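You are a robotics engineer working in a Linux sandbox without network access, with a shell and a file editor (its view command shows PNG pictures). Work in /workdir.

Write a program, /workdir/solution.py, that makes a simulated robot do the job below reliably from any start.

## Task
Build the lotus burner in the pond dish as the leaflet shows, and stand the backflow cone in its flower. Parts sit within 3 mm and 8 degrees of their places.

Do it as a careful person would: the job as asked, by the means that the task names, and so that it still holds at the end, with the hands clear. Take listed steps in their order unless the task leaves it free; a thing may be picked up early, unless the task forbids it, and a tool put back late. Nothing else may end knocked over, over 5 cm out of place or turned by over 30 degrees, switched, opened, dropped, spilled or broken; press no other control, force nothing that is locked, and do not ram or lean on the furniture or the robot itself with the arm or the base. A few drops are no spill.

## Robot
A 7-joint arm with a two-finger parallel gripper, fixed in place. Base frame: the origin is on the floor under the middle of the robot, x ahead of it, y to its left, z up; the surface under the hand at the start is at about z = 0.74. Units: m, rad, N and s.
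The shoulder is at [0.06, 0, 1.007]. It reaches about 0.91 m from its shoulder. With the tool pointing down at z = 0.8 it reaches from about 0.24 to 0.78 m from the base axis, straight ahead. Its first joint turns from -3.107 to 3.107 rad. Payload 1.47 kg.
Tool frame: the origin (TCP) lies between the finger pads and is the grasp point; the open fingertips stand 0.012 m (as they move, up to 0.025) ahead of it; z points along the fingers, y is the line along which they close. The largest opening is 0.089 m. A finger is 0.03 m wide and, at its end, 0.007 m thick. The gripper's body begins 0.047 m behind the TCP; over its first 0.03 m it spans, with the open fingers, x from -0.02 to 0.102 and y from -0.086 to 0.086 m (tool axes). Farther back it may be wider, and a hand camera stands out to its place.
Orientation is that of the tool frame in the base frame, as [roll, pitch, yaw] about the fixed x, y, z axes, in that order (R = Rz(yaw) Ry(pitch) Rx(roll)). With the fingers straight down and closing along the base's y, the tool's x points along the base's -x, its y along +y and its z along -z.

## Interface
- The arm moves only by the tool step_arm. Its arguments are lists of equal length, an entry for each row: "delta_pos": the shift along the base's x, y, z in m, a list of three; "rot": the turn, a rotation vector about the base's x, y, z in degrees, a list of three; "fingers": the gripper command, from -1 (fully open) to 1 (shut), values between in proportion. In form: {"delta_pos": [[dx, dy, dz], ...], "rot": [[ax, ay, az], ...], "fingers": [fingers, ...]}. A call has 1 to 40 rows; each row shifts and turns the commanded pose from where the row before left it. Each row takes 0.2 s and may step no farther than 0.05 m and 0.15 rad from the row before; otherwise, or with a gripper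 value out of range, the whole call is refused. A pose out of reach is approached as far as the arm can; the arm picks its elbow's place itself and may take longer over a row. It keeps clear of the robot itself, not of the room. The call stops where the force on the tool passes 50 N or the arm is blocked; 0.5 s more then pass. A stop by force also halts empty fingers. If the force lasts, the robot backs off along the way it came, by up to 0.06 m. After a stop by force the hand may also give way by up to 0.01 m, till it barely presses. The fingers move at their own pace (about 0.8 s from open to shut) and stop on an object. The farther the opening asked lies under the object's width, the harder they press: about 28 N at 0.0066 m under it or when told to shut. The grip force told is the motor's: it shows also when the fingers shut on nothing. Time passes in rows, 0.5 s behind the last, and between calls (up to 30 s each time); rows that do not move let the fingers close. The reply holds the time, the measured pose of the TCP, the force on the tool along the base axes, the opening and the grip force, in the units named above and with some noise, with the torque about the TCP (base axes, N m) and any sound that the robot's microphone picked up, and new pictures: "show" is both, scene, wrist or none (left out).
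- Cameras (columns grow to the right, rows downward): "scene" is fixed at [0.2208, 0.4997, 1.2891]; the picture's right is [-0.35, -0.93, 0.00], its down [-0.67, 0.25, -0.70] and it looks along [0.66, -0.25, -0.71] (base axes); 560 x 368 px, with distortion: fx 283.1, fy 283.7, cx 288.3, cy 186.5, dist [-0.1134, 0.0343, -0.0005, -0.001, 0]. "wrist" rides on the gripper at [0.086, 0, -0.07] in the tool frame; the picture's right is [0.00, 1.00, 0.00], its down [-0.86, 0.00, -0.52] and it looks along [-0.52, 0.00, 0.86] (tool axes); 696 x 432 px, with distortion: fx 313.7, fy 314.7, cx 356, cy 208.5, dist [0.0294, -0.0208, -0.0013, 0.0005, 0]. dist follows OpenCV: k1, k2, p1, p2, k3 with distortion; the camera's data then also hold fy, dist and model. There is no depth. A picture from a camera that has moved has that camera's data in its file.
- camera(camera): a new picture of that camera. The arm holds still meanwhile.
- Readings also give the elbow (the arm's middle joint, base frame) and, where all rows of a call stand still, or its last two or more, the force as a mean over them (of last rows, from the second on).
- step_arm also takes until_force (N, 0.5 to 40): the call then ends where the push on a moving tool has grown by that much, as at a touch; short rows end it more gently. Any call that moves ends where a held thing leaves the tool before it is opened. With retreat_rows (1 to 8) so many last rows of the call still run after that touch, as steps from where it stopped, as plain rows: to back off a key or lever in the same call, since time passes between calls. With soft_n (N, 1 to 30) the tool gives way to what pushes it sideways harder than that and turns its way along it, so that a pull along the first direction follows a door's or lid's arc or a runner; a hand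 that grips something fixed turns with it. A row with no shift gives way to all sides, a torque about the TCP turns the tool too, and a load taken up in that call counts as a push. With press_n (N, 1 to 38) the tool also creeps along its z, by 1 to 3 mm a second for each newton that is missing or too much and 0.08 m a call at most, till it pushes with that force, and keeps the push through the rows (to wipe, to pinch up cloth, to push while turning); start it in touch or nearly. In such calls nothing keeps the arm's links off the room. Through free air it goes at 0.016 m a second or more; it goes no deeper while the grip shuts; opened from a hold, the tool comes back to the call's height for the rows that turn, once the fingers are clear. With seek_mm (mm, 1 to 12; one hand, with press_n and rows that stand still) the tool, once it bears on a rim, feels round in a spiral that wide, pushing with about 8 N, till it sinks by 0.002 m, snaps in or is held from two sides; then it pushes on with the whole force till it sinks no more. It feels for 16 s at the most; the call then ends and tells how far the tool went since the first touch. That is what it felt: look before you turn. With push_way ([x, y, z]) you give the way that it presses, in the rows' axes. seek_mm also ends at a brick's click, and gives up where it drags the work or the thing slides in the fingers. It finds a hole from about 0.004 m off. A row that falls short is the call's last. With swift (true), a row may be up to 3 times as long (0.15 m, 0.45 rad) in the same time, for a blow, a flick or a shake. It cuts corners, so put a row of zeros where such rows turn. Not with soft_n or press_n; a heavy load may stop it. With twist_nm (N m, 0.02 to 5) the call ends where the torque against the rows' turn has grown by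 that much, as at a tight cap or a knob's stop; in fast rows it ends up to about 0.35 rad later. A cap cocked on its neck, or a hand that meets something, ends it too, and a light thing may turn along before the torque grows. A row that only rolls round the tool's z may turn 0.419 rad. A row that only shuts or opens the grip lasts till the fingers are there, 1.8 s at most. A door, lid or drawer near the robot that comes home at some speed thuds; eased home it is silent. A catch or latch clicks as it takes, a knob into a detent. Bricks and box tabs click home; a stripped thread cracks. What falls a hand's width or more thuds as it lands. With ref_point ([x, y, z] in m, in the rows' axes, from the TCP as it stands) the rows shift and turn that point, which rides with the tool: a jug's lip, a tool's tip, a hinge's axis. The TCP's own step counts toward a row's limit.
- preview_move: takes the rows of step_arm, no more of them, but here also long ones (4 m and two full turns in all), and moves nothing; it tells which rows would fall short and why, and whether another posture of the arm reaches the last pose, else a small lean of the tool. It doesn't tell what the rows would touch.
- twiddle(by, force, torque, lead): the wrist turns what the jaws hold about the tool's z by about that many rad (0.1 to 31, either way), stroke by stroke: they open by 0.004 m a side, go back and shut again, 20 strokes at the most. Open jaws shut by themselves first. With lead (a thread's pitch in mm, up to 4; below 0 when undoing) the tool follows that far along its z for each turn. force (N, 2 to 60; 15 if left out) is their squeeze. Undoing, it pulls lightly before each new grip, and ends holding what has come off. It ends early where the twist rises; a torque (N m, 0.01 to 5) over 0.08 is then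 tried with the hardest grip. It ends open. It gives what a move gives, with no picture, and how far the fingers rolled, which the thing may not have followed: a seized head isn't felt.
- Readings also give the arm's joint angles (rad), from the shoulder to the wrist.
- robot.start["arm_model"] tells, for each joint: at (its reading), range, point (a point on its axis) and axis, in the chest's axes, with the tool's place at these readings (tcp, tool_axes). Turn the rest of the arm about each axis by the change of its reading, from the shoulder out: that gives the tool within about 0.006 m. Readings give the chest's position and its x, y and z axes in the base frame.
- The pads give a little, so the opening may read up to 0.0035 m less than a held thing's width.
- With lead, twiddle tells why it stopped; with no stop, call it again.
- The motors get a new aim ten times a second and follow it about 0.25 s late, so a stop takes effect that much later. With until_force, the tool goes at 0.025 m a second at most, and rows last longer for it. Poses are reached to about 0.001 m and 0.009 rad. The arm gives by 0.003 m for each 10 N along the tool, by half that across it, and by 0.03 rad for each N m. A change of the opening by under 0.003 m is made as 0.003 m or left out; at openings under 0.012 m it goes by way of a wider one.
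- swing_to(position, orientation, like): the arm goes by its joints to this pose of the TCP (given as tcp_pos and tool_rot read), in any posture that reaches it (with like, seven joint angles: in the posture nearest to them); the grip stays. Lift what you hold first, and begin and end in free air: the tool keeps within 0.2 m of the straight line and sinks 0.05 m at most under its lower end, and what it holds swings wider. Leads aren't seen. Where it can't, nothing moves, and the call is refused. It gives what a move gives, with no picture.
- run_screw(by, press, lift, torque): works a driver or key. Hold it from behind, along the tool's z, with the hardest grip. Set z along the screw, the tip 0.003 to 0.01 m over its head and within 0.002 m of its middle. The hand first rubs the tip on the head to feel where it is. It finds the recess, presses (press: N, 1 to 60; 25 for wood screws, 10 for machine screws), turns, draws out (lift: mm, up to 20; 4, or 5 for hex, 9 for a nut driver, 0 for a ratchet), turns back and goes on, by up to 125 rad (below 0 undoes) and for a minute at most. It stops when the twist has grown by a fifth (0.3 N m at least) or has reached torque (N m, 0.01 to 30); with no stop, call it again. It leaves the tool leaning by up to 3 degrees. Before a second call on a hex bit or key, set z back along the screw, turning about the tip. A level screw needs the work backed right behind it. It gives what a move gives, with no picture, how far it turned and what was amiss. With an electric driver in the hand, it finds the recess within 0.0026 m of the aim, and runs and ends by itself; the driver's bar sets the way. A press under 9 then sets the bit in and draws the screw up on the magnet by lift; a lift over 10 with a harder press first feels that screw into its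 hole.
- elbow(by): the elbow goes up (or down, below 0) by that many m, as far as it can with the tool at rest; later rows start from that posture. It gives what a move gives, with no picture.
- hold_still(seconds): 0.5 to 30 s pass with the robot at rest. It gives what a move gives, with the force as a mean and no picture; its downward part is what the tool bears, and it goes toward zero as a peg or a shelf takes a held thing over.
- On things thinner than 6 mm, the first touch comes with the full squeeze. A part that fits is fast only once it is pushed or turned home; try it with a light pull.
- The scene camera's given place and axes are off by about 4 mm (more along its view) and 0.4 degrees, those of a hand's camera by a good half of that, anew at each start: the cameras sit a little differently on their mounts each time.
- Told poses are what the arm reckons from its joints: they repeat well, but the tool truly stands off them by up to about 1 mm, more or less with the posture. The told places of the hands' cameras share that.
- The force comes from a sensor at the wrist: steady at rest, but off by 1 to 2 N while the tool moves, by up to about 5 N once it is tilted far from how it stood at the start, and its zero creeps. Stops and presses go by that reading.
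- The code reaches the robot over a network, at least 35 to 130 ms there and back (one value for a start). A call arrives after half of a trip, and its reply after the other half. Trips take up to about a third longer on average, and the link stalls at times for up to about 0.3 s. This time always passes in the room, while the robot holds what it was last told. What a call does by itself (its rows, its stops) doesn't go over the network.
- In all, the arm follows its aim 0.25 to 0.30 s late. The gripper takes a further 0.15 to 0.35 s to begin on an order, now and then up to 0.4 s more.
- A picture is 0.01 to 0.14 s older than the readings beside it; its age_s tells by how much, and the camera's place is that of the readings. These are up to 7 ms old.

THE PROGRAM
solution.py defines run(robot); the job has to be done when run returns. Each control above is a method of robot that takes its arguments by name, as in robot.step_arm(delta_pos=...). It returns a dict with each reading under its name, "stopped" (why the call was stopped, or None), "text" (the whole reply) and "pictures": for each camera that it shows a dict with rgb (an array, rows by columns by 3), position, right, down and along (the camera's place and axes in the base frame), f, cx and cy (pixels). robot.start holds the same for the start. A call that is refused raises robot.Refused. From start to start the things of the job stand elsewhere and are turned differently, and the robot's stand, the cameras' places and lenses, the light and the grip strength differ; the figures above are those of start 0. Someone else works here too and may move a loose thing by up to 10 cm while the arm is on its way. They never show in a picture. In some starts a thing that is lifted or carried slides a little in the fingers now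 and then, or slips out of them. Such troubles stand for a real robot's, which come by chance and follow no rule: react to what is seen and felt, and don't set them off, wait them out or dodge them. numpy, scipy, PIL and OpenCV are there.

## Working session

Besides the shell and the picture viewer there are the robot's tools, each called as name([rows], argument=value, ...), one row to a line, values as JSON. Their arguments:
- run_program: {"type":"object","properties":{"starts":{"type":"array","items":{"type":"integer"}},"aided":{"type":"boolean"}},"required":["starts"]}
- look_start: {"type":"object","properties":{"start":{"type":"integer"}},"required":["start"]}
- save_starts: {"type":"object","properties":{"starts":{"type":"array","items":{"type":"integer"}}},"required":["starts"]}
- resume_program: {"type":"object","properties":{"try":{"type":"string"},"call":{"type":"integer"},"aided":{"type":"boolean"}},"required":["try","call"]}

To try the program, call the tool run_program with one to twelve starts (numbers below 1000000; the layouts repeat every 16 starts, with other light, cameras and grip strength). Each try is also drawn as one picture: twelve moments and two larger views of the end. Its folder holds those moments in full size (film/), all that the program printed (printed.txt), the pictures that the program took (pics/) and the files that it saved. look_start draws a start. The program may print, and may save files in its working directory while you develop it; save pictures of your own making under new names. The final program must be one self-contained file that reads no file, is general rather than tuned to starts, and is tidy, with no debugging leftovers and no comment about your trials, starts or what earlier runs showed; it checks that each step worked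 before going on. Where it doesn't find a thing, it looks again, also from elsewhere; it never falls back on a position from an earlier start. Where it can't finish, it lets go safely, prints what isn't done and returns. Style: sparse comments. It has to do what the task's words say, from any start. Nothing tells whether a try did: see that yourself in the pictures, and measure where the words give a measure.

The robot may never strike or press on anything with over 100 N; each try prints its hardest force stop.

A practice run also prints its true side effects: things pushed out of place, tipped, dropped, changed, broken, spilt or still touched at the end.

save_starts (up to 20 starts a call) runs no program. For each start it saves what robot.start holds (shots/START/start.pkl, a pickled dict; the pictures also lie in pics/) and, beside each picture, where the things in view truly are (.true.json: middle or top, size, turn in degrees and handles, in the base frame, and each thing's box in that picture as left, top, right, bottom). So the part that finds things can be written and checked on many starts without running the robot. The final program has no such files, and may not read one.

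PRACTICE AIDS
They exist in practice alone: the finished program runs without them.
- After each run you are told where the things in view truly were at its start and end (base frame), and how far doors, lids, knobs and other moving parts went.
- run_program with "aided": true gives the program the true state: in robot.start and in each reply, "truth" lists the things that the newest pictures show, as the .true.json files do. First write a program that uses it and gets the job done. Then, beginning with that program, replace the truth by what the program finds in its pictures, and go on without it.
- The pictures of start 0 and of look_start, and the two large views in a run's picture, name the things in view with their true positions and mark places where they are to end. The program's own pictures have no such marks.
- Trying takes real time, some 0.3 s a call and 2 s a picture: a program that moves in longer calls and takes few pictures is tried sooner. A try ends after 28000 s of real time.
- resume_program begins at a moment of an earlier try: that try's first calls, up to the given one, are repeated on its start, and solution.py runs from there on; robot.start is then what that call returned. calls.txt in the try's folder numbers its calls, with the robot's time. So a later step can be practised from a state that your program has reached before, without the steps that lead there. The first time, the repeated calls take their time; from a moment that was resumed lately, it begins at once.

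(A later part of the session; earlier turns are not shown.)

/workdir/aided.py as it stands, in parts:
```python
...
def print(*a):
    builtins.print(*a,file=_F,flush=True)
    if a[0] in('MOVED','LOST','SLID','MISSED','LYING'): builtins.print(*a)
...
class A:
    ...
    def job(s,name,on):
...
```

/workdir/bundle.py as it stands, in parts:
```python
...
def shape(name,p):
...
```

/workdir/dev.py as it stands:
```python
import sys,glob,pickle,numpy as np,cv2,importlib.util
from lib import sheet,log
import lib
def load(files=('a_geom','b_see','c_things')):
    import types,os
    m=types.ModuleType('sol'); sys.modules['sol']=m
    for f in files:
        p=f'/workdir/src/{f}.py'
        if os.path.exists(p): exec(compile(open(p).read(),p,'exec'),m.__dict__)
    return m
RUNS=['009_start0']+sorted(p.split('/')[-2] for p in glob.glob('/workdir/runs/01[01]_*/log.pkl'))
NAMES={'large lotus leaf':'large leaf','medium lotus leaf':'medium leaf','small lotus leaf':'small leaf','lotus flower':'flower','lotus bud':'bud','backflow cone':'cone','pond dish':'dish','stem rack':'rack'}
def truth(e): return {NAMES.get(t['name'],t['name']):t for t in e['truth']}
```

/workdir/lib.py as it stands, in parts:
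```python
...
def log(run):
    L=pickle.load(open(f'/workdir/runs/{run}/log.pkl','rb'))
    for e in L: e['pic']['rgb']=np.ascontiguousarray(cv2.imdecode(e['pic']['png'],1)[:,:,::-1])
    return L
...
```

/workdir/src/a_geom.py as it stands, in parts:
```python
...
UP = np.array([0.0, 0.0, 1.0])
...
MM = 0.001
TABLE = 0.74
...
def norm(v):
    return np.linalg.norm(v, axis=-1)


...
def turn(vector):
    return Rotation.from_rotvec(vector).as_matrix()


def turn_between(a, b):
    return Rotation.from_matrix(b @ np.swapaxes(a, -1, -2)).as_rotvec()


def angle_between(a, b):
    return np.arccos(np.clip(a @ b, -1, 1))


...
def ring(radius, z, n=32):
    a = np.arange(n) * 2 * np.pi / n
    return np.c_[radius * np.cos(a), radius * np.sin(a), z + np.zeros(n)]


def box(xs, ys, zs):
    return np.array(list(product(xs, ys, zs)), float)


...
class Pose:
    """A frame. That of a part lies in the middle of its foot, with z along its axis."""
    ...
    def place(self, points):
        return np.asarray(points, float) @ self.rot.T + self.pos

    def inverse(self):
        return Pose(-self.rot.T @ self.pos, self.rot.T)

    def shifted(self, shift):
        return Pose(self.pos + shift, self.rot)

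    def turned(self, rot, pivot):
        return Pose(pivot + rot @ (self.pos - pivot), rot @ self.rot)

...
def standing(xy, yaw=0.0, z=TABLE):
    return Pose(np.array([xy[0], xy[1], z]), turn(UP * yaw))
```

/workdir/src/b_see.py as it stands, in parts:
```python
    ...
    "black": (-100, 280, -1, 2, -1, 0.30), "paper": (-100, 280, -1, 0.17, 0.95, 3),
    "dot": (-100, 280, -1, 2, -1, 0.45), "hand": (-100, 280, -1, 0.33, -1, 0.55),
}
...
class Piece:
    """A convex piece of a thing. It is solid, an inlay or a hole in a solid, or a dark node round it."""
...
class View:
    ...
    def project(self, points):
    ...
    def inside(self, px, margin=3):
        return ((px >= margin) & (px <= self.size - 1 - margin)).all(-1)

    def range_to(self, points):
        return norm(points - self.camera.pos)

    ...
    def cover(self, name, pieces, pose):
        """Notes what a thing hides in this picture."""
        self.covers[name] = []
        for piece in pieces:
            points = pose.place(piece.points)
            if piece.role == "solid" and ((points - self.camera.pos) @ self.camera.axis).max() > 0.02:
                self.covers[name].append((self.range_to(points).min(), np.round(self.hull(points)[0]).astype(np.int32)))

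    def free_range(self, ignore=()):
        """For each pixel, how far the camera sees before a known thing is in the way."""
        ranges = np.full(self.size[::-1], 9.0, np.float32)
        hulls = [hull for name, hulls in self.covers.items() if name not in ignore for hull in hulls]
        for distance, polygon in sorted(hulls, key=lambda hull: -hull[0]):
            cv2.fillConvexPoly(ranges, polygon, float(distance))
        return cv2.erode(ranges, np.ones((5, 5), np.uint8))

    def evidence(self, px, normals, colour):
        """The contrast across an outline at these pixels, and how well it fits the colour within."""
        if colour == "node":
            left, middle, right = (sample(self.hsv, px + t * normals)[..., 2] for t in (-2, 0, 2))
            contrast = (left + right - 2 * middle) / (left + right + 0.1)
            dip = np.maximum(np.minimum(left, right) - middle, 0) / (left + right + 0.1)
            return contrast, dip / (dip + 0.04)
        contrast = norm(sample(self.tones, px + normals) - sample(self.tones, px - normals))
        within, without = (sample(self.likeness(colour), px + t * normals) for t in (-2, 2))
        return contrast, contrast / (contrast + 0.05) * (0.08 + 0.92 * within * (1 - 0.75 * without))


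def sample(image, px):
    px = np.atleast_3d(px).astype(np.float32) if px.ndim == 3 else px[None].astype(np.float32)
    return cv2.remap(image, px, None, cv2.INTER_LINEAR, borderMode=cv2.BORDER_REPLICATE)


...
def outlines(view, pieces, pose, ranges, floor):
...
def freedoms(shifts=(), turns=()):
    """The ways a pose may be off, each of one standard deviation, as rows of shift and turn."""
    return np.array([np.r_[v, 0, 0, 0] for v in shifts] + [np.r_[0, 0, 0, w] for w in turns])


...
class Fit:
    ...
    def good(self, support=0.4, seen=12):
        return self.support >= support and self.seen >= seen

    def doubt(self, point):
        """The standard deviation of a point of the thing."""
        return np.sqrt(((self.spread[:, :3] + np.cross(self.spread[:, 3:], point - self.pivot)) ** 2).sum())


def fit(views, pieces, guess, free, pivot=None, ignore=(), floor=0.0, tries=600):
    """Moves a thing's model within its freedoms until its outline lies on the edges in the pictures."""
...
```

```bash
cd /workdir
cat > src/c_things.py <<'E'


# The things of the job. Their measures are in mm, from the middle of the foot.

SOCKETS = np.array([[30, -36, 0], [43, 7, 0], [13, 40, 0], [-30, 29, 0], [-52, -16, 0]]) * MM
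SOCKET_TOP = 34 * MM
DISH_FLOOR = 16 * MM
DISH_RADIUS = 98 * MM
PIN = 14 * MM
RACK_HOLES = np.outer(np.arange(-2, 3), [45, 0, 0]) * MM
RACK_TOP = 20 * MM


def lathe(profile, n=32):
    return np.vstack([ring(r, z, n) for r, z in profile]) * MM


def balls_of(points, radius):
    return np.c_[points, np.full(len(points), radius)] * MM


def lattice(xs, ys, zs, spacing):
    return box(*[np.linspace(low, high, 1 + int(np.ceil((high - low) / spacing))) for low, high in (xs, ys, zs)])


@dataclass
class Thing:
    """Pieces to recognise it by, and balls (x, y, z, radius) to keep clear of."""
    pieces: list
    balls: np.ndarray


class Part(Thing):
    """A turned part. Pad spots are where its grip point may lie on the pads: across, and back from the tip."""

    def __init__(self, pieces, profile, colour, grip_height, grip_width, pad_spots, lobes=0, sinks=PIN):
        self.profile = np.array(profile, float) * MM
        self.radius, self.height = self.profile.max(0)
        self.colour, self.lobes, self.sinks = colour, lobes, sinks
        self.grip_height, self.grip_width, self.pad_spots = grip_height * MM, grip_width * MM, np.array(pad_spots) * MM
        radii, heights = np.array(profile, float).T
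        balls = []
        for z in np.linspace(0, heights[-1], int(heights[-1] / 4)):
            r = np.interp(z, heights, radii)
            balls.append(balls_of(ring(r - 1, z - 1, int(r)), 1) if r > 8 else balls_of([[0, 0, np.clip(z, r, heights[-1] - r)]], r))
        super().__init__(pieces, np.vstack(balls))


def stem(length):
    low, high = [(3.4, 0), (4, 1.5), (4, 14)], [(4, length - 14), (4, length - 1.5), (3.4, length)]
    shaft = [(6, 14), (6, length - 14)]
    pieces = [Piece("bamboo", lathe(profile)) for profile in (low, shaft, high)]
    pieces += [Piece("node", lathe([(6.1, z)]), "node", 2) for z in np.arange(29.4, length - 14, 30)]
    return Part(pieces, low + shaft + high, "bamboo", length - 22, 12, [(0, 10), (6, 8), (-6, 10), (7, 4)])


def leaf(radius, colour):
    rim = ring(radius + 0.75 * np.sin(7 * np.arange(56) * 2 * np.pi / 56), 28.3, 56) * MM
    pieces = [Piece(colour, lathe([(8.6, 0), (8.6, 17)])), Piece(colour, np.vstack([lathe([(radius - 2.7, 20)], 56), rim]))]
    profile = [(9, 0), (9, 17), (radius - 2.5, 19), (radius + 1, 29)]
    return Part(pieces, profile, colour, 27, 2 * radius + 1.2, [(0, 10)], lobes=7)


def flower():
    outer = np.array([(16, -7, 23.8), (16, 7, 23.8), (17.5, 0, 23.8), (20.8, -6.8, 30.7), (20.8, 6.8, 30.7), (22.7, 0, 37.2)])
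    inner = np.array([(13, -6, 24), (13, 6, 24), (17.4, -4.9, 33.1), (17.4, 4.9, 33.1), (19.6, 0, 37.1)])
    pieces = [Piece("stalk", lathe([(8.8, 0), (8.8, 17)])), Piece("pink", lathe([(12, 18), (17.6, 22.7), (17, 30)]), weight=0.6),
              Piece("gold", lathe([(11.6, 28)]), "inlay"), Piece("dot", lathe([(1.8, 22.2)]), "inlay", 2)]
    pieces += [Piece("pink", (inner if k % 2 else outer) @ turn(UP * (0.06 + k * np.pi / 8)).T * MM, weight=0.6) for k in range(16)]
    return Part(pieces, [(9, 0), (9, 17), (18, 22), (21.5, 31), (21.5, 36.5)], "pink", 31, 41.8, [(0, 10)], lobes=8)


def bud():
    pin, stalk = [(3.5, 0), (4, 1.5), (4, 14)], [(5.3, 14), (5.3, 49)]
    head = [(4.8, 49), (9.9, 54), (11.7, 62), (9.1, 71), (0.9, 81)]
    pieces = [Piece("stalk", lathe(pin)), Piece("stalk", lathe(stalk)), Piece("pink", lathe(head))]
    return Part(pieces, pin + stalk + head, "pink", 63, 21.3, [(0, 12), (0, 7)])


def cone():
    profile = [(7.1, 0), (7.4, 16), (4.9, 28), (1.3, 34)]
    return Part([Piece("black", lathe(profile))], profile, "black", 19, 13.5, [(3, 2), (8, 2), (-3, 2), (-8, 2)], sinks=6 * MM)


def dish():
    pieces = [Piece("glaze", lathe([(97.6, 26.7), (90.5, 11.3)], 96), weight=0.3),
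              Piece("fish", ((ring(1, 0) * [14, 6.4, 0]) @ turn(UP * -0.38).T + [-24.4, -54.2, 16.8]) * MM, weight=0.4)]
    balls = [balls_of(ring(94, 24, 90), 4)] + [balls_of(ring(r, 10, int(r * 0.7)), 6) for r in range(5, 90, 10)]
    for socket in SOCKETS:
        pieces += [Piece("brass", lathe([(8.8, 16), (8.8, 34)]) + socket), Piece("black", lathe([(4.2, 32.5)]) + socket, "inlay")]
        balls.append(balls_of(ring(7, 32, 8) + socket / MM, 2))
    return Thing(pieces, np.vstack(balls))


def rack():
    pieces = [Piece("rack", box((-115, 115), (-30, 30), (0, 20)) * MM, weight=0.5)]
    pieces += [Piece("black", lathe([(4.3, 20)]) + hole, "inlay") for hole in RACK_HOLES]
    return Thing(pieces, balls_of(lattice((-112, 112), (-27, 27), (17, 17), 8), 3))


def leaflet():
    back = turn([-np.pi / 6, 0, 0])
    sheet = lattice((-210, 210), (8, 8), (0, 300), 18) @ back.T
    prop = np.vstack([lattice((x, x), (0, 170), (0, 250), 20) for x in (-205, 205)])
    prop = prop[prop[:, 1] > prop[:, 2] * 0.58]
    return Thing([Piece("paper", box((-210, 210), (0,), (3, 300)) @ back.T * MM)], balls_of(np.vstack([sheet, prop]), 14))


def open_fingers():
    rim = [(15.2, 9.2), (12, 10.6), (-11, 10.6), (-13.8, 8.9), (-13.8, -24), (15.2, -24)]
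    shapes = [(np.array([(x, y, z) for y in (44.35, 46.4) for x, z in rim]), 1), (box((0, 14.2), (46.4, 52.9), (-24, 11.8)), 1),
              (box((0, 8.4), (46.4, 58.2), (-24, -0.2)), 1), (box((-25, 22), (41, 75), (-50, -20)), 0)]
    return [Piece("hand", points * [MM, side * MM, MM], weight=weight) for side in (1, -1) for points, weight in shapes]


PARTS = {"short stem": stem(58), "medium stem": stem(88), "long stem": stem(118), "extra long stem": stem(148),
         "large leaf": leaf(28, "dark green"), "medium leaf": leaf(24, "green"), "small leaf": leaf(20, "yellow"),
         "flower": flower(), "bud": bud(), "cone": cone()}
THINGS = {"leaflet": leaflet(), "dish": dish(), "rack": rack(), **PARTS}
STEMS = [name for name in PARTS if "stem" in name]

# The leaflet's steps in their order: each part, and the socket or the part that takes it.
STEPS = {"short stem": 0, "large leaf": "short stem", "medium stem": 1, "medium leaf": "medium stem",
         "long stem": 2, "small leaf": "long stem", "extra long stem": 3, "flower": "extra long stem",
         "bud": 4, "cone": "flower"}


def seat_on(host, pose):
    """The place of a part on a socket of the dish, or on another part, with that host at this pose."""
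    if host in PARTS:
        return Pose(pose.at(22 * MM if host == "flower" else PARTS[host].height - PIN), pose.rot)
    return Pose(pose.place(SOCKETS[host] + UP * (SOCKET_TOP - PIN)), pose.rot)


def place_of(name, dish_pose):
    host = STEPS[name]
    return seat_on(host, place_of(host, dish_pose) if host in PARTS else dish_pose)


def fingertip(opening):
    """How far the fingertips stand ahead of the TCP."""
    return np.sqrt(0.055 ** 2 - (opening / 2 - 0.009) ** 2) - 0.0297


def hand_boxes(opening):
    """Half of the hand, that with y over 0, as boxes in the tool frame: each axis from low to high."""
    w, tip = opening / 2 / MM, fingertip(opening) / MM
    return np.array([
        [(-16, 16), (w, w + 8), (tip - 40, tip)], [(-10, 10), (w, w + 14), (tip - 40, tip - 12)],
        [(-16, 16), (w, w + 30), (tip - 52, tip - 40)], [(-14, 14), (w, w + 50), (tip - 90, tip - 52)],
        [(-26, 26), (-53, 53), (-85, -46)], [(-38, 38), (-55, 55), (-190, -85)], [(-50, 50), (-50, 50), (-300, -190)],
        [(-59, -30), (-18, 18), (-127, -85)], [(72, 113), (-18, 18), (-103, -66)], [(30, 80), (-8, 8), (-135, -85)]]) * MM


def finger_pieces(opening):
    return [Piece("hand", box(*spans) * [1, side, 1]) for spans in hand_boxes(opening)[:4] for side in (1, -1)]
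E
cat > src/d_find.py <<'E'


# Finding things

CELL = 2 * MM
GRID = np.stack(np.meshgrid(np.arange(0.22, 1.05, CELL), np.arange(-0.62, 0.82, CELL)), -1)
LEVEL = np.eye(3)[:2]


def plan_view(views, colour, z, ignore=()):
    """The likeness to a colour on a level, seen from above and averaged over the views that show each spot."""
    points = np.dstack([GRID, np.full(GRID.shape[:2], z)])
    total, count = np.zeros((2, *GRID.shape[:2]), np.float32)
    for view in views:
        px = view.project(points)
        shown = view.inside(px) & (sample(view.free_range(ignore), px) > view.range_to(points))
        total += shown * sample(view.likeness(colour), px)
        count += shown
    return total / np.maximum(count, 1)


def disc_mean(image, radius):
    n = int(radius / CELL)
    kernel = (np.hypot(*np.mgrid[-n:n + 1, -n:n + 1]) <= radius / CELL).astype(np.float32)
    return cv2.filter2D(image, -1, kernel / kernel.sum(), borderType=cv2.BORDER_CONSTANT)


def peaks_of(score, least, apart, count=3):
    score = score.copy()
    for _ in range(count):
        at = np.unravel_index(score.argmax(), score.shape)
        if score[at] < least:
            return
        yield GRID[at]
        score[norm(GRID - GRID[at]) < apart] = 0


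def best_of(fits):
    return max(fits, key=lambda found: found.support * min(1, found.seen / 30), default=None)


def calibrate(views, tools):
    """The error of the camera's mount, from where the open fingers appear."""
    camera = tools[0].inverse() @ views[0].camera
    for view in views:
        view.camera = camera
    found = fit(views, open_fingers(), Pose(np.zeros(3)), freedoms(np.eye(3) * 0.002, np.eye(3) * 0.003), camera.pos, floor=-1)
    return camera.inverse() @ found.pose.inverse() @ camera if found.good(0.35, 100) else None


def fit_flat(views, name, guess, shift, twist, tries=600):
    return fit(views, THINGS[name].pieces, guess, freedoms(LEVEL * shift, [UP * twist]), ignore=[name], tries=tries)


def find_leaflet(views):
    paper, wood = (plan_view(views, colour, TABLE + 0.003, ["leaflet"]) for colour in ("paper", "wood"))
    across, ahead = np.meshgrid(*[np.arange(-120, 121) * CELL] * 2)
    best = (0.0, None)
    for yaw in np.radians(np.arange(-150, -29, 4)):
        x, y = across * np.cos(yaw) + ahead * np.sin(yaw), ahead * np.cos(yaw) - across * np.sin(yaw)
        behind, before = (((np.abs(x) < 0.21) & (side * y > 0) & (side * y < 0.02)).astype(np.float32) for side in (1, -1))
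        beyond = ((np.abs(x) > 0.21) & (np.abs(x) < 0.235) & (np.abs(y) < 0.02)).astype(np.float32)
        score = (np.minimum(cv2.filter2D(paper, -1, behind), cv2.filter2D(wood, -1, before))
                 + cv2.filter2D(wood - paper, -1, beyond) * 0.5) / behind.sum()
        if score.max() > best[0]:
            best = score.max(), standing(GRID.reshape(-1, 2)[score.argmax()], yaw)
    if best[0] > 0.2:
        return fit_flat(views, "leaflet", best[1], 0.008, 0.04)


def find_dish(views):
    glaze = plan_view(views, "glaze", TABLE + 0.022, ["dish"])
    fits = []
    for xy in peaks_of(disc_mean(glaze, DISH_RADIUS), 0.15, 0.12, 2):
        rim = fit(views, THINGS["dish"].pieces[:1], standing(xy), freedoms(LEVEL * 0.012), ignore=["dish"]).pose
        yaws = np.radians(np.arange(0, 360, 3))
        marks = [("brass", SOCKETS + UP * SOCKET_TOP, 6 * MM), ("fish", np.array([[-24, -54, 17]]) * MM, 4 * MM)]
        score = np.zeros(len(yaws))
        for view, (colour, centres, radius) in product(views, marks):
            points = (centres[:, None] + ring(radius, 0, 8)).reshape(-1, 3) @ turn(np.outer(yaws, UP)).transpose(0, 2, 1) + rim.pos
            px = view.project(points)
            shown = view.inside(px) & (sample(view.free_range(["dish"]), px) > view.range_to(points))
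            score += (shown * sample(view.likeness(colour), px)).sum(1) * (2 if colour == "fish" else 1)
        fits.append(fit_flat(views, "dish", standing(rim.pos, yaws[score.argmax()]), 0.003, 0.05))
    return best_of(fits)


def find_rack(views):
    wood = plan_view(views, "rack", TABLE + RACK_TOP - 0.004, ["rack", *STEMS])
    fits = []
    for xy in peaks_of(disc_mean(wood, 0.03), 0.4, 0.15, 2):
        spots = GRID[(disc_mean(wood, 0.008) > 0.5) & (norm(GRID - xy) < 0.24)].astype(np.float32)
        for _ in range(2):
            centre = spots.mean(0)
            way = np.linalg.eigh(np.cov((spots - centre).T))[1][:, 1]
            spots = spots[np.abs((spots - centre) @ [-way[1], way[0]]) < 0.045]
        for end, side in zip(np.percentile(spots @ way, [0.5, 99.5]), (1, -1)):
            middle = centre + way * (end + side * 0.113 - centre @ way)
            fits.append(fit_flat(views, "rack", standing(middle, np.arctan2(way[1], way[0])), 0.005, 0.05))
    return best_of(fits)


def fit_planted(views, name, seat, tries=300, play=0.7 * MM):
    """A stem or the bud with its pin in a hole, where it may lean a little."""
    free = freedoms(np.eye(3) * play, LEVEL * 0.025)
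    return fit(views, PARTS[name].pieces, seat, free, seat.at(PIN), [name], seat.pos[2] + PIN + 0.5 * MM, tries)


def rack_seats(rack_pose):
    return [standing(hole, z=TABLE + RACK_TOP - PIN) for hole in rack_pose.place(RACK_HOLES)]


def find_stems(views, rack_pose, names):
    """Which stem stands in which hole: the choice that explains the most of the outlines."""
    fits = [[fit_planted(views, name, seat, 0) for seat in rack_seats(rack_pose)] for name in names]
    gains = np.array([[(found.support - 0.25) * found.seen for found in row] for row in fits])
    holes = max(permutations(range(len(RACK_HOLES)), len(names)), key=lambda holes: gains[range(len(names)), holes].sum())
    return {name: row[hole] for name, row, hole in zip(names, fits, holes)}


def fit_standing(views, name, guess, shift=2 * MM, tries=300):
    part = PARTS[name]
    free = freedoms([*LEVEL * shift, UP * 0.3 * MM], [UP * 2.0 / part.lobes] if part.lobes else [])
    return fit(views, part.pieces, guess, free, ignore=[name], tries=tries)


def find_standing(views, name):
    part = PARTS[name]
    likeness = plan_view(views, part.colour, TABLE + part.grip_height - 0.003, [name])
    score = disc_mean(likeness, part.radius) - 0.6 * disc_mean(likeness, part.radius * 2)
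    fits = [fit_standing(views, name, standing(xy), 4 * MM) for xy in peaks_of(score, 0.12, 0.03, 4)]
    return best_of(fits)


def fit_held(view, name, tool, held, tries=900):
    """Where a part lies in the hand; between the pads it can slide and tip, but hardly go sideways."""
    part, (x, y, z) = PARTS[name], tool.rot.T
    guess = tool @ held
    turns = [y * 0.09, np.cross(y, guess.axis) * (0.015 if name in STEMS else 0.06)] + [guess.axis * 0.15] * bool(part.lobes)
    free = freedoms([x * 2.5 * MM, z * 2.5 * MM, y * 0.7 * MM], turns)
    return fit([view], part.pieces, guess, free, guess.at(part.grip_height), [name, "hand"], tries=tries)
E
sed -i "s/files=('a_geom','b_see','c_things')/files=('a_geom','b_see','c_things','d_find','e_arm','f_plan','g_job')/" dev.py
cat > e_find.py <<'E'
from dev import *
import time
S=load(); from sol import *
def tpose(t): return standing(t['centre'],np.radians(t['yaw']),t['foot_top_z'][0])
def mountof(L): return calibrate([View(e['pic']) for e in L[:3]],[Pose(e['pos'],e['rot']) for e in L[:3]])
def view(e,m):
    v=View(e['pic'],m); v.cover('hand',finger_pieces(e['opening']),Pose(e['pos'],e['rot'])); return v
if __name__=='__main__':
  for run in RUNS[int(sys.argv[1])::int(sys.argv[2])]:
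    L=log(run); m=mountof(L); V=[view(e,m) for e in L[:3]]; T={}; t0=time.time(); out=[]
    for e in L[3::-1]: T.update(truth(e))
    def note(n,f):
        if f is None: out.append(n+':None'); return
        if n not in T: out.append(n+':?'); return
        t=tpose(T[n]); 
        if n=='leaflet': t=Pose(t.place([0,-.0965,0]),t.rot)
        d=norm((f.pose.pos-t.pos)[:2])*1000; a=np.degrees(turn_between(t.rot,f.pose.rot)[2]); a=(a+90)%180-90 if n=='rack' else a
        out.append(f"{n[:3]+n[-1]} {d:.1f}"+(f"/{a:.0f}" if n not in PARTS else '')+f" {f.support:.2f}"[:1]+f"{f.support:.2f}"[1:]+('!!!' if d>(15 if n=='leaflet' else 3) else ''))
        if n=='leaflet': out.append(str(((f.pose.pos-t.pos)@t.rot*1000).round()[:2]))
        for v in V: v.cover(n,THINGS[n].pieces,f.pose)
    note('leaflet',find_leaflet(V)); note('dish',find_dish(V)); f=find_rack(V); note('rack',f)
    for n,g in find_stems(V,f.pose,STEMS).items(): note(n,g)
    for n in PARTS:
        if n not in STEMS: note(n,find_standing(V,n))
    print(run[4:],'|'.join(out),round(time.time()-t0),flush=True)
E
export OMP_NUM_THREADS=1 OPENBLAS_NUM_THREADS=1; (python e_find.py 0 2 > tmp/b1.txt 2>&1 & python e_find.py 1 2 > tmp/b2.txt 2>&1; wait); cat tmp/b1.txt tmp/b2.txt
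```

```text
start0 leat 0.8/0 .83|[-1.  0.]|dish 2.2/0 .71|rack 2.2/-0 .33|shom 2.4 .26|medm 2.3 .38|lonm 2.2 .40|extm 2.2 .31|larf 2.4 .72|medf 1.9 .81|smaf 1.9 .75|flor 2.2 .60|budd 2.3 .71|cone 1.5 .68 5
start11 leat 1.1/-0 .86|[1. 1.]|dish 0.7/-0 .75|rack 0.8/-0 .42|shom 0.7 .43|medm 1.1 .24|lonm 0.7 .41|extm 0.8 .39|larf 1.9 .74|medf 0.7 .83|smaf 0.9 .80|flor 0.9 .64|budd 1.7 .78|cone 1.0 .72 5
start2 leat 2.0/-0 .83|[-0. -2.]|dish 1.7/0 .74|rack 0.9/1 .32|shom 134.9 .16!!!|medm 135.2 .00!!!|lonm 1.2 .37|extm 1.3 .38|larf 0.9 .79|medf 1.3 .79|smaf 1.3 .79|flor 1.1 .63|budd 0.6 .79|cone 1.5 .74 5
start5 leat 0.7/0 .75|[-1. -0.]|dish 0.6/0 .68|rack 1.3/-0 .30|shom 1.4 .48|medm 1.1 .24|lonm 1.4 .41|extm 1.2 .32|larf 1.0 .77|medf 1.5 .81|smaf 1.8 .78|flor 1.3 .68|budd 1.2 .77|cone 2.0 .69 5
start12 leat 55.9/-0 .45!!!|[56. -1.]|dish 1.6/-0 .78|rack 1.5/0 .34|shom 1.4 .44|medm 1.4 .33|lonm 1.3 .45|extm 1.4 .44|larf 0.5 .82|medf 1.4 .85|smaf 1.6 .77|flor 1.0 .70|budd 0.6 .77|cone 0.8 .73 5
start15 leat 0.8/-0 .76|[-1.  0.]|dish 0.9/0 .76|rack 0.8/0 .34|shom 0.8 .00|medm 0.8 .23|lonm 0.7 .41|extm 1.0 .45|larf 0.5 .78|medf 0.9 .82|smaf 1.3 .76|flor 0.2 .65|budd 0.4 .78|cone 0.8 .74 5
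start20 leat 76.6/-0 .36!!!|[77.  2.]|dish 2.6/0 .63|rack 2.6/0 .32|shom 2.8 .44|medm 3.2 .30!!!|lonm 2.9 .47|extm 3.3 .44!!!|larf 2.2 .61|medf 2.1 .70|smaf 2.8 .69|flor 2.9 .50|budd 2.2 .60|cone 3.2 .60!!! 5
start30 leat 1.5/-0 .82|[-1. -0.]|dish 2.3/-0 .71|rack 1.8/0 .36|shom 135.9 .54!!!|medm 133.4 .35!!!|lonm 2.5 .49|extm 1.9 .46|larf 1.5 .75|medf 2.0 .77|smaf 2.8 .72|flor 1.9 .66|budd 2.9 .78|cone 1.4 .67 5
start7 leat 1.1/-0 .81|[-1. -1.]|dish 1.0/-0 .76|rack 0.4/-0 .33|shom 0.1 .63|medm 0.7 .15|lonm 0.6 .38|extm 0.8 .45|larf 0.8 .82|medf 0.8 .80|smaf 1.0 .79|flor 0.3 .64|budd 447.9 .21!!!|cone 0.7 .72 5
start9 leat 2.2/-0 .77|[-2. -2.]|dish 1.4/-0 .76|rack 1.3/0 .33|shom 1.2 .59|medm 1.4 .24|lonm 1.4 .50|extm 1.1 .46|larf 2.3 .78|medf 1.8 .76|smaf 2.2 .77|flor 1.5 .67|budd 1.9 .73|cone 1.7 .76 5
start1 leat 1.2/0 .87|[ 0. -1.]|dish 0.8/0 .66|rack 0.6/0 .34|shom 45.8 .24!!!|medm 0.5 .33|lonm 0.8 .41|extm 0.7 .30|larf 0.1 .72|medf 0.9 .74|smaf 0.7 .70|flor 0.4 .59|budd 0.8 .75|cone 0.7 .55 5
start14 leat 1.6/-0 .90|[0. 2.]|dish 0.7/-0 .72|rack 0.9/0 .34|shom 135.0 .57!!!|medm 134.3 .28!!!|lonm 1.9 .47|extm 0.7 .38|larf 1.6 .76|medf 1.2 .80|smaf 0.5 .73|flor 1.3 .63|budd 2.2 .77|cone 1.5 .60 5
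start4 leat 82.2/-0 .36!!!|[82. -1.]|dish 2.9/0 .79|rack 3.4/1 .37!!!|shom 3.4 .34!!!|medm 3.4 .31!!!|lonm 3.5 .46!!!|extm 3.7 .46!!!|larf 2.0 .84|medf 2.6 .74|smaf 2.9 .77|flor 2.9 .65|budd 701.4 .22!!!|cone 2.8 .74 5
start10 leat 0.6/-0 .89|[ 1. -0.]|dish 0.5/0 .80|rack 0.6/0 .36|shom 0.3 .40|medm 0.6 .29|lonm 1.0 .49|extm 0.3 .43|larf 1.0 .79|medf 0.9 .81|smaf 1.2 .79|flor 0.6 .66|budd 0.4 .75|cone 0.2 .77 5
start13 leat 1.5/0 .80|[-1. -1.]|dish 1.3/-0 .73|rack 0.8/1 .34|shom 1.2 .19|medm 1.2 .25|lonm 0.8 .41|extm 0.6 .36|larf 1.5 .80|medf 1.4 .79|smaf 1.5 .75|flor 0.7 .59|budd 0.9 .73|cone 1.4 .69 5
start17 leat 1.5/-0 .85|[1. 0.]|dish 1.3/0 .70|rack 2.0/0 .36|shom 1.7 .18|medm 1.9 .39|lonm 2.1 .44|extm 1.7 .43|larf 1.8 .77|medf 1.2 .73|smaf 1.0 .75|flor 1.6 .64|budd 1.1 .75|cone 1.3 .65 5
start3 leat 3.0/0 .84|[-3. -1.]|dish 1.9/0 .73|rack 2.6/-0 .26|shom 2.5 .38|medm 2.2 .35|lonm 2.4 .43|extm 2.7 .47|larf 0.7 .75|medf 1.4 .81|smaf 1.4 .79|flor 1.1 .63|budd 2.2 .79|cone 1.1 .77 5
start6 leat 1.0/-0 .71|[-0. -1.]|dish 0.6/-0 .73|rack 0.4/-0 .34|shom 0.4 .38|medm 89.7 .21!!!|lonm 0.5 .42|extm 0.6 .38|larf 0.4 .67|medf 0.5 .73|smaf 1.2 .74|flor 0.6 .58|budd 0.9 .73|cone 0.6 .61 5
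start8 leat 1.2/-1 .82|[-1.  1.]|dish 1.5/0 .74|rack 0.9/-0 .35|shom 0.6 .59|medm 89.2 .23!!!|lonm 1.2 .42|extm 0.3 .35|larf 1.5 .68|medf 0.8 .78|smaf 0.8 .72|flor 1.0 .63|budd 1.1 .77|cone 1.2 .67 5
```

```bash
cd /workdir && sed -i 's/cv2.filter2D(wood, -1, before))/cv2.filter2D(1 - paper, -1, before))/' src/d_find.py && cat > e_close.py <<'E'
from e_find import *
def covered(e,m,skip=()):
    v=view(e,m)
    for n,t in truth(e).items():
        if n!='leaflet' and t['tilt']<15: v.cover(n,THINGS[n].pieces,tpose(t))
    return v
def draw(v,e,name,f,R=None,floor=0,ign=()):
    th=THINGS[name]; h=getattr(th,'height',.02); c=f.pose.at(h/2); R=R or max(h*.6,getattr(th,'radius',.11)*1.4); uv=v.project(c); r=R*314/((c-v.camera.pos)@v.camera.axis); k=150/r
    im=cv2.warpAffine(e['pic']['rgb'],np.array([[k,0,150-k*uv[0]],[0,k,150-k*uv[1]]]),(300,300),flags=cv2.INTER_CUBIC); im=np.clip((im/255.)**0.8*1.15*255,0,255).astype(np.uint8)
    for l in outlines(v,th.pieces,f.pose,v.free_range([name,*ign]),floor):
        for q in v.project(f.pose.place(l.points)): cv2.circle(im,tuple(((q-uv)*k+150).round().astype(int)),1,(0,0,255),-1)
    return im
if __name__=='__main__':
  rng=np.random.default_rng(1); res=[]
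  for run in RUNS[int(sys.argv[1])::int(sys.argv[2])]:
    L=log(run); m=mountof(L); held={}; sv={}
    for e in L[3:]:
        if ' ' not in e['tag']: continue
        tag,n=e['tag'].split(' ',1); T=truth(e); tool=Pose(e['pos'],e['rot'])
        if n not in T or T[n]['tilt']>15: continue
        v=covered(e,m); t=tpose(T[n]); P=PARTS[n]; tc=np.array(T[n]['centre']); H=T[n]['size'][2]
        def rec(kind,n,f,tc,H,tilt,ign=(),floor=0):
            res.append(dict(kind=kind,n=n,run=run,tag=e['tag'],err=(f.pose.at(H/2)-tc)*1000,errt=(f.pose.at(H/2)-tc)@tool.rot*1000,tilt=np.degrees(f.pose.tilt),tt=tilt,s=f.support,seen=f.seen,doubt=f.doubt(f.pose.pos)*1000,im=cv2.imencode('.jpg',draw(v,e,n,f,ign=ign,floor=floor))[1]))
        if tag in('pre','open'):
            g=standing(t.pos+rng.normal(size=3)*(.002 if tag=='pre' else .001),rng.uniform(0,6) if tag=='pre' else np.radians(T[n]['yaw']),t.pos[2])
            f=fit_planted([v],n,g,play=.0015) if n in STEMS else fit_standing([v],n,g); rec(tag,n,f,tc,H,T[n]['tilt'],floor=.76*(n in STEMS))
        if tag=='grip': held[n]=tool.inverse()@t
        if tag=='hover' and n in held:
            g=held[n]; g=g.turned(turn(rng.normal(size=3)*[.03*(n not in STEMS),.06,0]),g.at(P.grip_height)).shifted(rng.normal(size=3)*[.002,0,.002])
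            f=fit_held(v,n,tool,g); rec(tag,n,f,tc,H,T[n]['tilt'],['hand'])
        if tag=='hover' and 'dish' in T:
            d=tpose(T['dish']); f=fit_flat([v],'dish',standing(d.pos+rng.normal(size=3)*.001,np.radians(T['dish']['yaw']+rng.normal())),.002,.02,300); rec('dish','dish',f,np.array(T['dish']['centre']),.034,0); res[-1]['tilt']=np.degrees(turn_between(d.rot,f.pose.rot)[2])
        if tag=='post' and (n in STEMS or n=='bud') and 'dish' in T:
            f=fit_planted([v],n,place_of(n,tpose(T['dish']))); rec(tag,n,f,tc,H,T[n]['tilt'],floor=.774)
  pickle.dump(res,open(f'tmp/res{sys.argv[1]}.pkl','wb'))
E
cat > e_rep.py <<'E'
from dev import *
R=sum([pickle.load(open(f'tmp/res{i}.pkl','rb')) for i in(0,1)],[])
g=lambda n:'stem' if 'stem' in n else 'leaf' if 'leaf' in n else n
for key in sorted({(r['kind'],g(r['n'])) for r in R}):
    X=[r for r in R if (r['kind'],g(r['n']))==key]; E=np.array([r['errt'] for r in X]); dt=np.array([abs(r['tilt']-r['tt']) for r in X]); s=[r['s'] for r in X]
    print(*key,len(X),'med',np.median(E,0).round(1),'p50/90/max',np.percentile(np.linalg.norm(E,axis=1),[50,90,100]).round(1),'tilt',np.percentile(dt,[50,90,100]).round(1),'sup',np.percentile(s,[0,10,50]).round(2),'seen',np.percentile([r['seen'] for r in X],[0,50]).round())
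k=sys.argv[1:] 
X=sorted([r for r in R if not k or r['kind'] in k or g(r['n']) in k],key=lambda r:-(np.linalg.norm(r['err'])+abs(r['tilt']-r['tt'])*.5))[:18]
sheet([cv2.imdecode(r['im'],1) for r in X],6,'tmp/a.png',1,[f"{r['run'][9:]} {r['tag'][:9]} {r['errt'].round().astype(int)} {r['tilt']:.0f}/{r['tt']} {r['s']:.2f}" for r in X])
E
export OMP_NUM_THREADS=1 OPENBLAS_NUM_THREADS=1; time (python e_close.py 0 2 & python e_close.py 1 2; wait); python e_rep.py
```

```text
dish dish 186 med [ 0.  -0.3  0. ] p50/90/max [0.9 1.8 3.4] tilt [0.2 0.5 1.4] sup [0.   0.58 0.68] seen [  0. 117.]
hover bud 18 med [ 1.2 -0.1 -1.2] p50/90/max [2.5 4.7 5.4] tilt [ 2.6  9.  10.5] sup [0.3  0.32 0.41] seen [65. 67.]
hover cone 18 med [-1.6 -0.3  1. ] p50/90/max [2.5 5.2 5.5] tilt [0.7 1.7 2.4] sup [0.3  0.37 0.47] seen [57. 59.]
hover flower 18 med [ 0.1 -0.2 -0.5] p50/90/max [1.1 1.6 2.5] tilt [0.3 0.5 0.7] sup [0.38 0.42 0.44] seen [169. 177.]
hover leaf 57 med [-0.3  0.2  0.6] p50/90/max [1.2 4.7 6.8] tilt [1.3 2.9 4.8] sup [0.35 0.41 0.57] seen [102. 109.]
hover stem 75 med [ 0.1 -0.2  0.3] p50/90/max [1.2 2.3 5.7] tilt [0.4 1.7 7. ] sup [0.29 0.38 0.51] seen [ 34. 146.]
open bud 12 med [ 0.7 -0.1  0. ] p50/90/max [1.  1.1 1.2] tilt [0. 0. 0.] sup [0.42 0.48 0.53] seen [64. 66.]
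open cone 12 med [-0.5 -0.2 -0.1] p50/90/max [0.9 1.2 1.4] tilt [0. 0. 0.] sup [0.69 0.76 0.79] seen [58. 60.]
open flower 12 med [-0.4 -0.1 -0.2] p50/90/max [0.7 1.3 1.5] tilt [0. 0. 0.] sup [0.37 0.43 0.47] seen [168. 178.]
open leaf 36 med [-0.   0.1 -0.2] p50/90/max [1.1 1.4 1.6] tilt [0. 0. 0.] sup [0.23 0.36 0.47] seen [103. 110.]
open stem 48 med [-0.  -0.1  0.2] p50/90/max [0.8 1.3 1.6] tilt [0.2 0.7 1.5] sup [0.12 0.27 0.41] seen [ 14. 134.]
post bud 18 med [ 0.4 -0.1 -0.2] p50/90/max [0.8 1.1 1.4] tilt [0.6 1.1 2.1] sup [0.79 0.79 0.81] seen [42. 44.]
post stem 73 med [ 0.1 -0.2 -0. ] p50/90/max [ 0.7  1.2 35.6] tilt [0.3 0.8 1.9] sup [0.   0.55 0.66] seen [ 0. 56.]
pre bud 18 med [ 0.5 -0.3 -0.2] p50/90/max [1.  1.5 2.3] tilt [0. 0. 0.] sup [0.71 0.72 0.76] seen [41. 42.]
pre cone 18 med [-0.2 -0.3 -0. ] p50/90/max [0.8 1.4 1.7] tilt [0. 0. 0.] sup [0.67 0.72 0.79] seen [20. 34.]
pre flower 18 med [-0.3 -0.1 -0.2] p50/90/max [0.7 1.4 1.8] tilt [0. 0. 0.] sup [0.59 0.6  0.62] seen [104. 106.]
pre leaf 59 med [-0.2 -0.1 -0.6] p50/90/max [1.  1.6 2.6] tilt [0. 0. 0.] sup [0.39 0.67 0.75] seen [67. 85.]
pre stem 76 med [ 0.  -0.3 -0.1] p50/90/max [0.9 1.5 3. ] tilt [0.3 0.9 2.1] sup [0.12 0.28 0.43] seen [ 8. 71.]
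real	0m27.206s
user	0m50.029s
sys	0m0.740s
```

View /workdir/tmp/a.png

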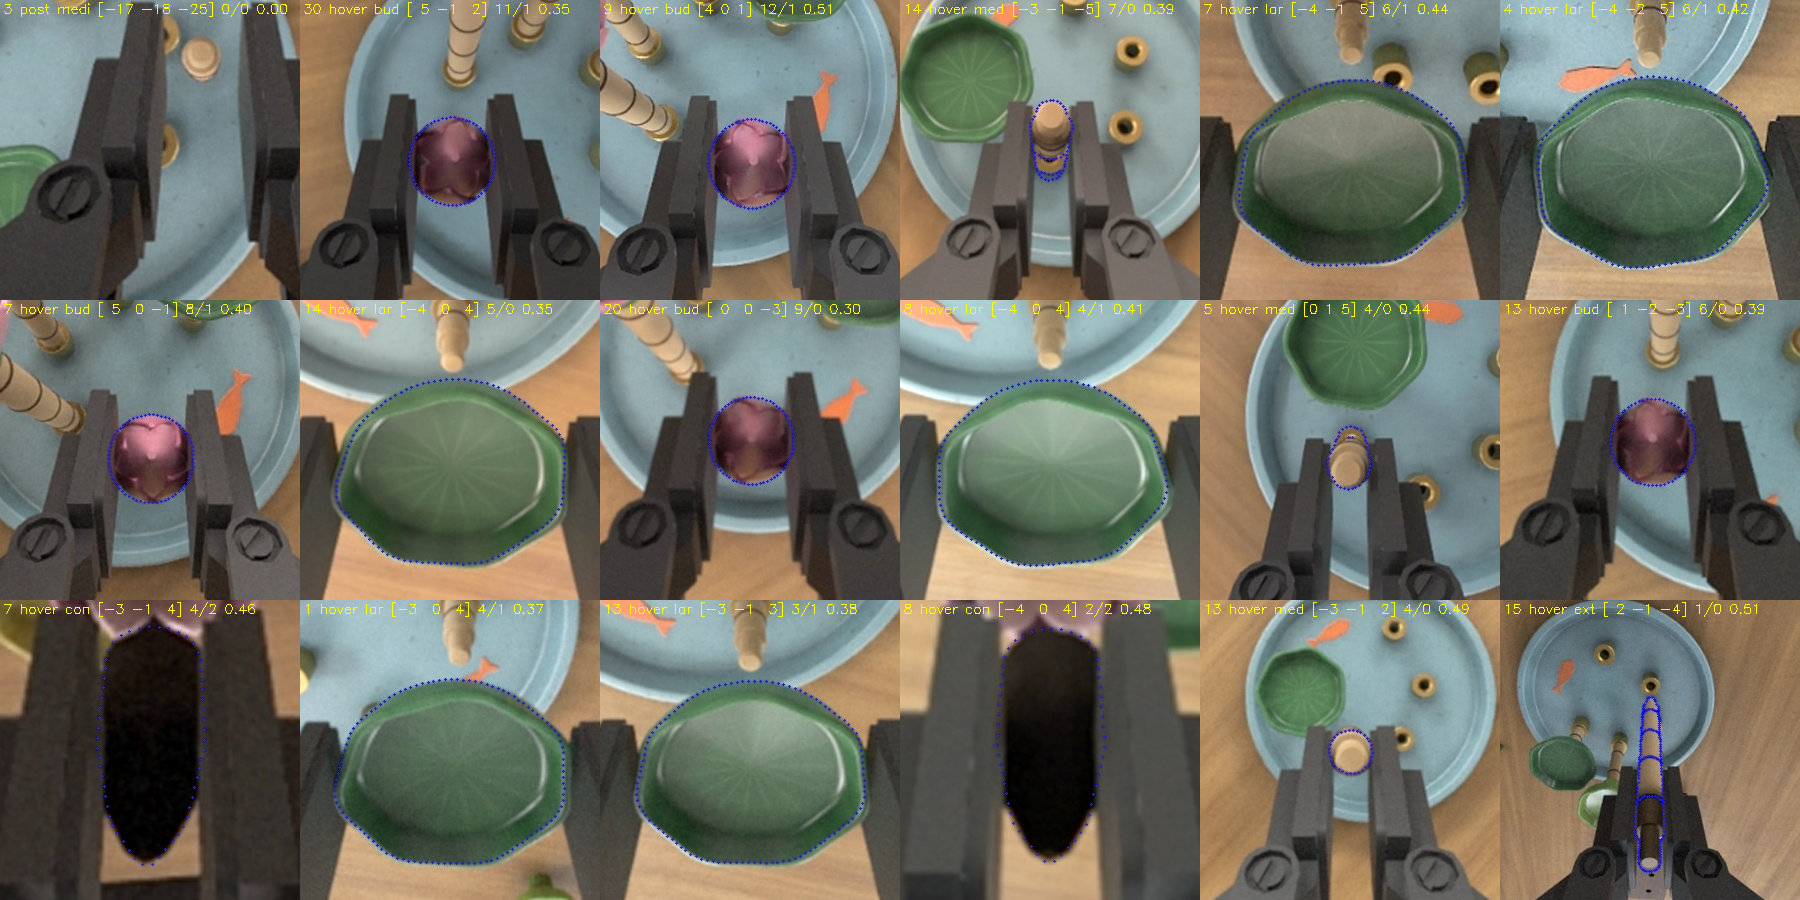

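```bash
cd /workdir && python - <<'E'
s=open('src/b_see.py').read()
s=s.replace('''    "dot": (-100''','''    "dark rim": (48, 165, 0.04, 1, 0.10, 3), "green rim": (44, 125, 0.10, 1, 0.12, 3), "yellow rim": (36, 65, 0.18, 1, 0.18, 3),
    "dot": (-100''')
s=s.replace("contrast / (contrast + 0.05)","contrast / (contrast + 0.035)")
open('src/b_see.py','w').write(s)
s=open('src/c_things.py').read()
s=s.replace('''def leaf(radius, colour):''','''def leaf(radius, colour, edge):''').replace("[Piece(colour, lathe([(8.6, 0), (8.6, 17)])), Piece(colour,","[Piece(edge, lathe([(8.6, 0), (8.6, 17)])), Piece(edge,")
s=s.replace('''"large leaf": leaf(28, "dark green"), "medium leaf": leaf(24, "green"), "small leaf": leaf(20, "yellow"),
         "flower"''','''"large leaf": leaf(28, "dark green", "dark rim"), "medium leaf": leaf(24, "green", "green rim"),
         "small leaf": leaf(20, "yellow", "yellow rim"), "flower"''')
open('src/c_things.py','w').write(s)
s=open('src/d_find.py').read()
s=s[:s.index("def fit_held")]+'''def fit_held(view, name, tool, held):
    """Where a part lies in the hand; between the pads it can slide and tip, but hardly go sideways."""
    part, (x, y, z) = PARTS[name], tool.rot.T
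    guess = tool @ held
    turns = [y * 0.09, np.cross(y, guess.axis) * (0.015 if name in STEMS else 0.06)] + [guess.axis * 0.15] * bool(part.lobes)
    free = freedoms([x * 2.5 * MM, z * 2.5 * MM, y * 0.7 * MM], turns)
    steady = free * np.r_[0.1, 0.1, 0.6, [0.1] * len(turns)][:, None]
    kept, slid = (fit([view], part.pieces, guess, ways, guess.at(part.grip_height), [name, "hand"], tries=tries)
                  for ways, tries in ((steady, 0), (free, 900)))
    return kept, slid
'''
open('src/d_find.py','w').write(s)
s=open('e_close.py').read()
s=s.replace("f=fit_held(v,n,tool,g); rec(tag,n,f,tc,H,T[n]['tilt'],['hand'])","""
            if angle_between(held[n].axis,-UP)>.55: continue
            k,f=fit_held(v,n,tool,g); rec(tag,n,f,tc,H,T[n]['tilt'],['hand']); res[-1]['gain']=f.support-k.support; res[-1]['moved']=norm(g.pos-held[n].pos)*1000
            k,f=fit_held(v,n,tool,held[n]); rec('kept',n,k,tc,H,T[n]['tilt'],['hand']); res[-1]['gain']=f.support-k.support; res[-1]['moved']=norm(k.pose.pos-f.pose.pos)*1000""").replace("            \n","")
open('e_close.py','w').write(s)
s=open('e_rep.py').read()
s+="""
for c in['stem','leaf','flower','cone']:
    X=[r for r in R if r['kind']=='kept' and g(r['n'])==c and r['tt']<3]; Y=[r for r in R if r['kind']=='hover' and g(r['n'])==c and r['moved']>2.5]
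    print(c,'gain unslid',np.percentile([r['gain'] for r in X],[50,90,100]).round(3),'false move',np.percentile([r['moved'] for r in X],[50,90,100]).round(1),'gain slid',np.percentile([r['gain'] for r in Y],[0,10,50]).round(3))
print([(r['run'][4:],r['n'],r['tt'],round(r['gain'],2)) for r in R if r['kind']=='kept' and r['tt']>=3])
"""
open('e_rep.py','w').write(s)
E
export OMP_NUM_THREADS=1 OPENBLAS_NUM_THREADS=1; (python e_close.py 0 2 & python e_close.py 1 2; wait); python e_rep.py hover | grep -v "^post\|^pre [bcf]\|^open [bcf]"
```

```text
dish dish 157 med [-0.1 -0.3  0. ] p50/90/max [0.9 1.6 3.5] tilt [0.2 0.4 1. ] sup [0.   0.67 0.73] seen [  0. 138.]
hover cone 18 med [-0.9 -0.3  0.3] p50/90/max [1.7 4.  4.7] tilt [0.6 1.6 2.1] sup [0.32 0.4  0.49] seen [57. 59.]
hover flower 18 med [ 0.1 -0.2 -0.6] p50/90/max [1.1 1.6 2.3] tilt [0.3 0.5 0.7] sup [0.41 0.44 0.48] seen [169. 177.]
hover leaf 55 med [ 0.3  0.  -0.1] p50/90/max [1.1 1.8 2.3] tilt [1.  2.5 5.1] sup [0.47 0.49 0.57] seen [102. 110.]
hover stem 66 med [-0.1 -0.2  0.3] p50/90/max [1.  1.7 3.5] tilt [0.4 0.6 0.8] sup [0.34 0.41 0.55] seen [ 88. 154.]
kept cone 18 med [-0.4 -0.3  0.1] p50/90/max [0.9 2.3 3.5] tilt [0.7 2.3 3.2] sup [0.3  0.32 0.46] seen [57. 59.]
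kept flower 18 med [-0.1 -0.1 -0. ] p50/90/max [1.1 1.4 1.5] tilt [0.4 1.5 3.2] sup [0.4  0.41 0.47] seen [168. 176.]
kept leaf 55 med [0.  0.1 0. ] p50/90/max [0.8 1.3 2.5] tilt [ 0.8  1.6 10.4] sup [0.32 0.45 0.53] seen [102. 110.]
kept stem 66 med [ 0.  -0.1  0.1] p50/90/max [0.8 1.4 4.1] tilt [0.3 0.6 1.1] sup [0.29 0.4  0.54] seen [ 89. 154.]
open leaf 36 med [ 0.5 -0.  -1. ] p50/90/max [1.4 1.8 2.4] tilt [0. 0. 0.] sup [0.62 0.66 0.73] seen [102. 110.]
open stem 48 med [-0.1 -0.1  0.2] p50/90/max [0.8 1.4 1.6] tilt [0.2 0.7 1.2] sup [0.12 0.28 0.44] seen [ 14. 134.]
pre leaf 59 med [-0.1 -0.1 -0.7] p50/90/max [1.  1.4 2.6] tilt [0. 0. 0.] sup [0.67 0.69 0.77] seen [66. 86.]
pre stem 76 med [ 0.1 -0.3  0. ] p50/90/max [0.9 1.4 2.2] tilt [0.3 1.2 2.8] sup [0.12 0.29 0.47] seen [ 7. 71.]
stem gain unslid [0.007 0.027 0.067] false move [0.5 1.  3. ] gain slid [0.007 0.02  0.075]
leaf gain unslid [0.029 0.063 0.124] false move [0.6 1.5 1.9] gain slid [0.03  0.041 0.148]
flower gain unslid [0.003 0.009 0.011] false move [0.5 1.  1.5] gain slid [0.015 0.048 0.137]
cone gain unslid [0.025 0.048 0.052] false move [1.3 2.4 2.5] gain slid [0.047 0.125 0.239]
[('start5', 'cone', 3, np.float64(0.1)), ('start12', 'cone', 3, np.float64(0.09)), ('start20', 'short stem', 3, np.float64(0.01)), ('start7', 'small leaf', 4, np.float64(0.05)), ('start1', 'short stem', 3, np.float64(0.01)), ('start1', 'medium leaf', 3, np.float64(0.07)), ('start14', 'flower', 4, np.float64(0.06)), ('start10', 'large leaf', 4, np.float64(0.12)), ('start10', 'flower', 4, np.float64(0.06)), ('start17', 'short stem', 3, np.float64(0.01)), ('start17', 'small leaf', 4, np.float64(0.07)), ('start3', 'short stem', 4, np.float64(0.0)), ('start3', 'medium leaf', 11, np.float64(0.32)), ('start3', 'cone', 3, np.float64(0.08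)), ('start6', 'cone', 4, np.float64(0.13))]
```

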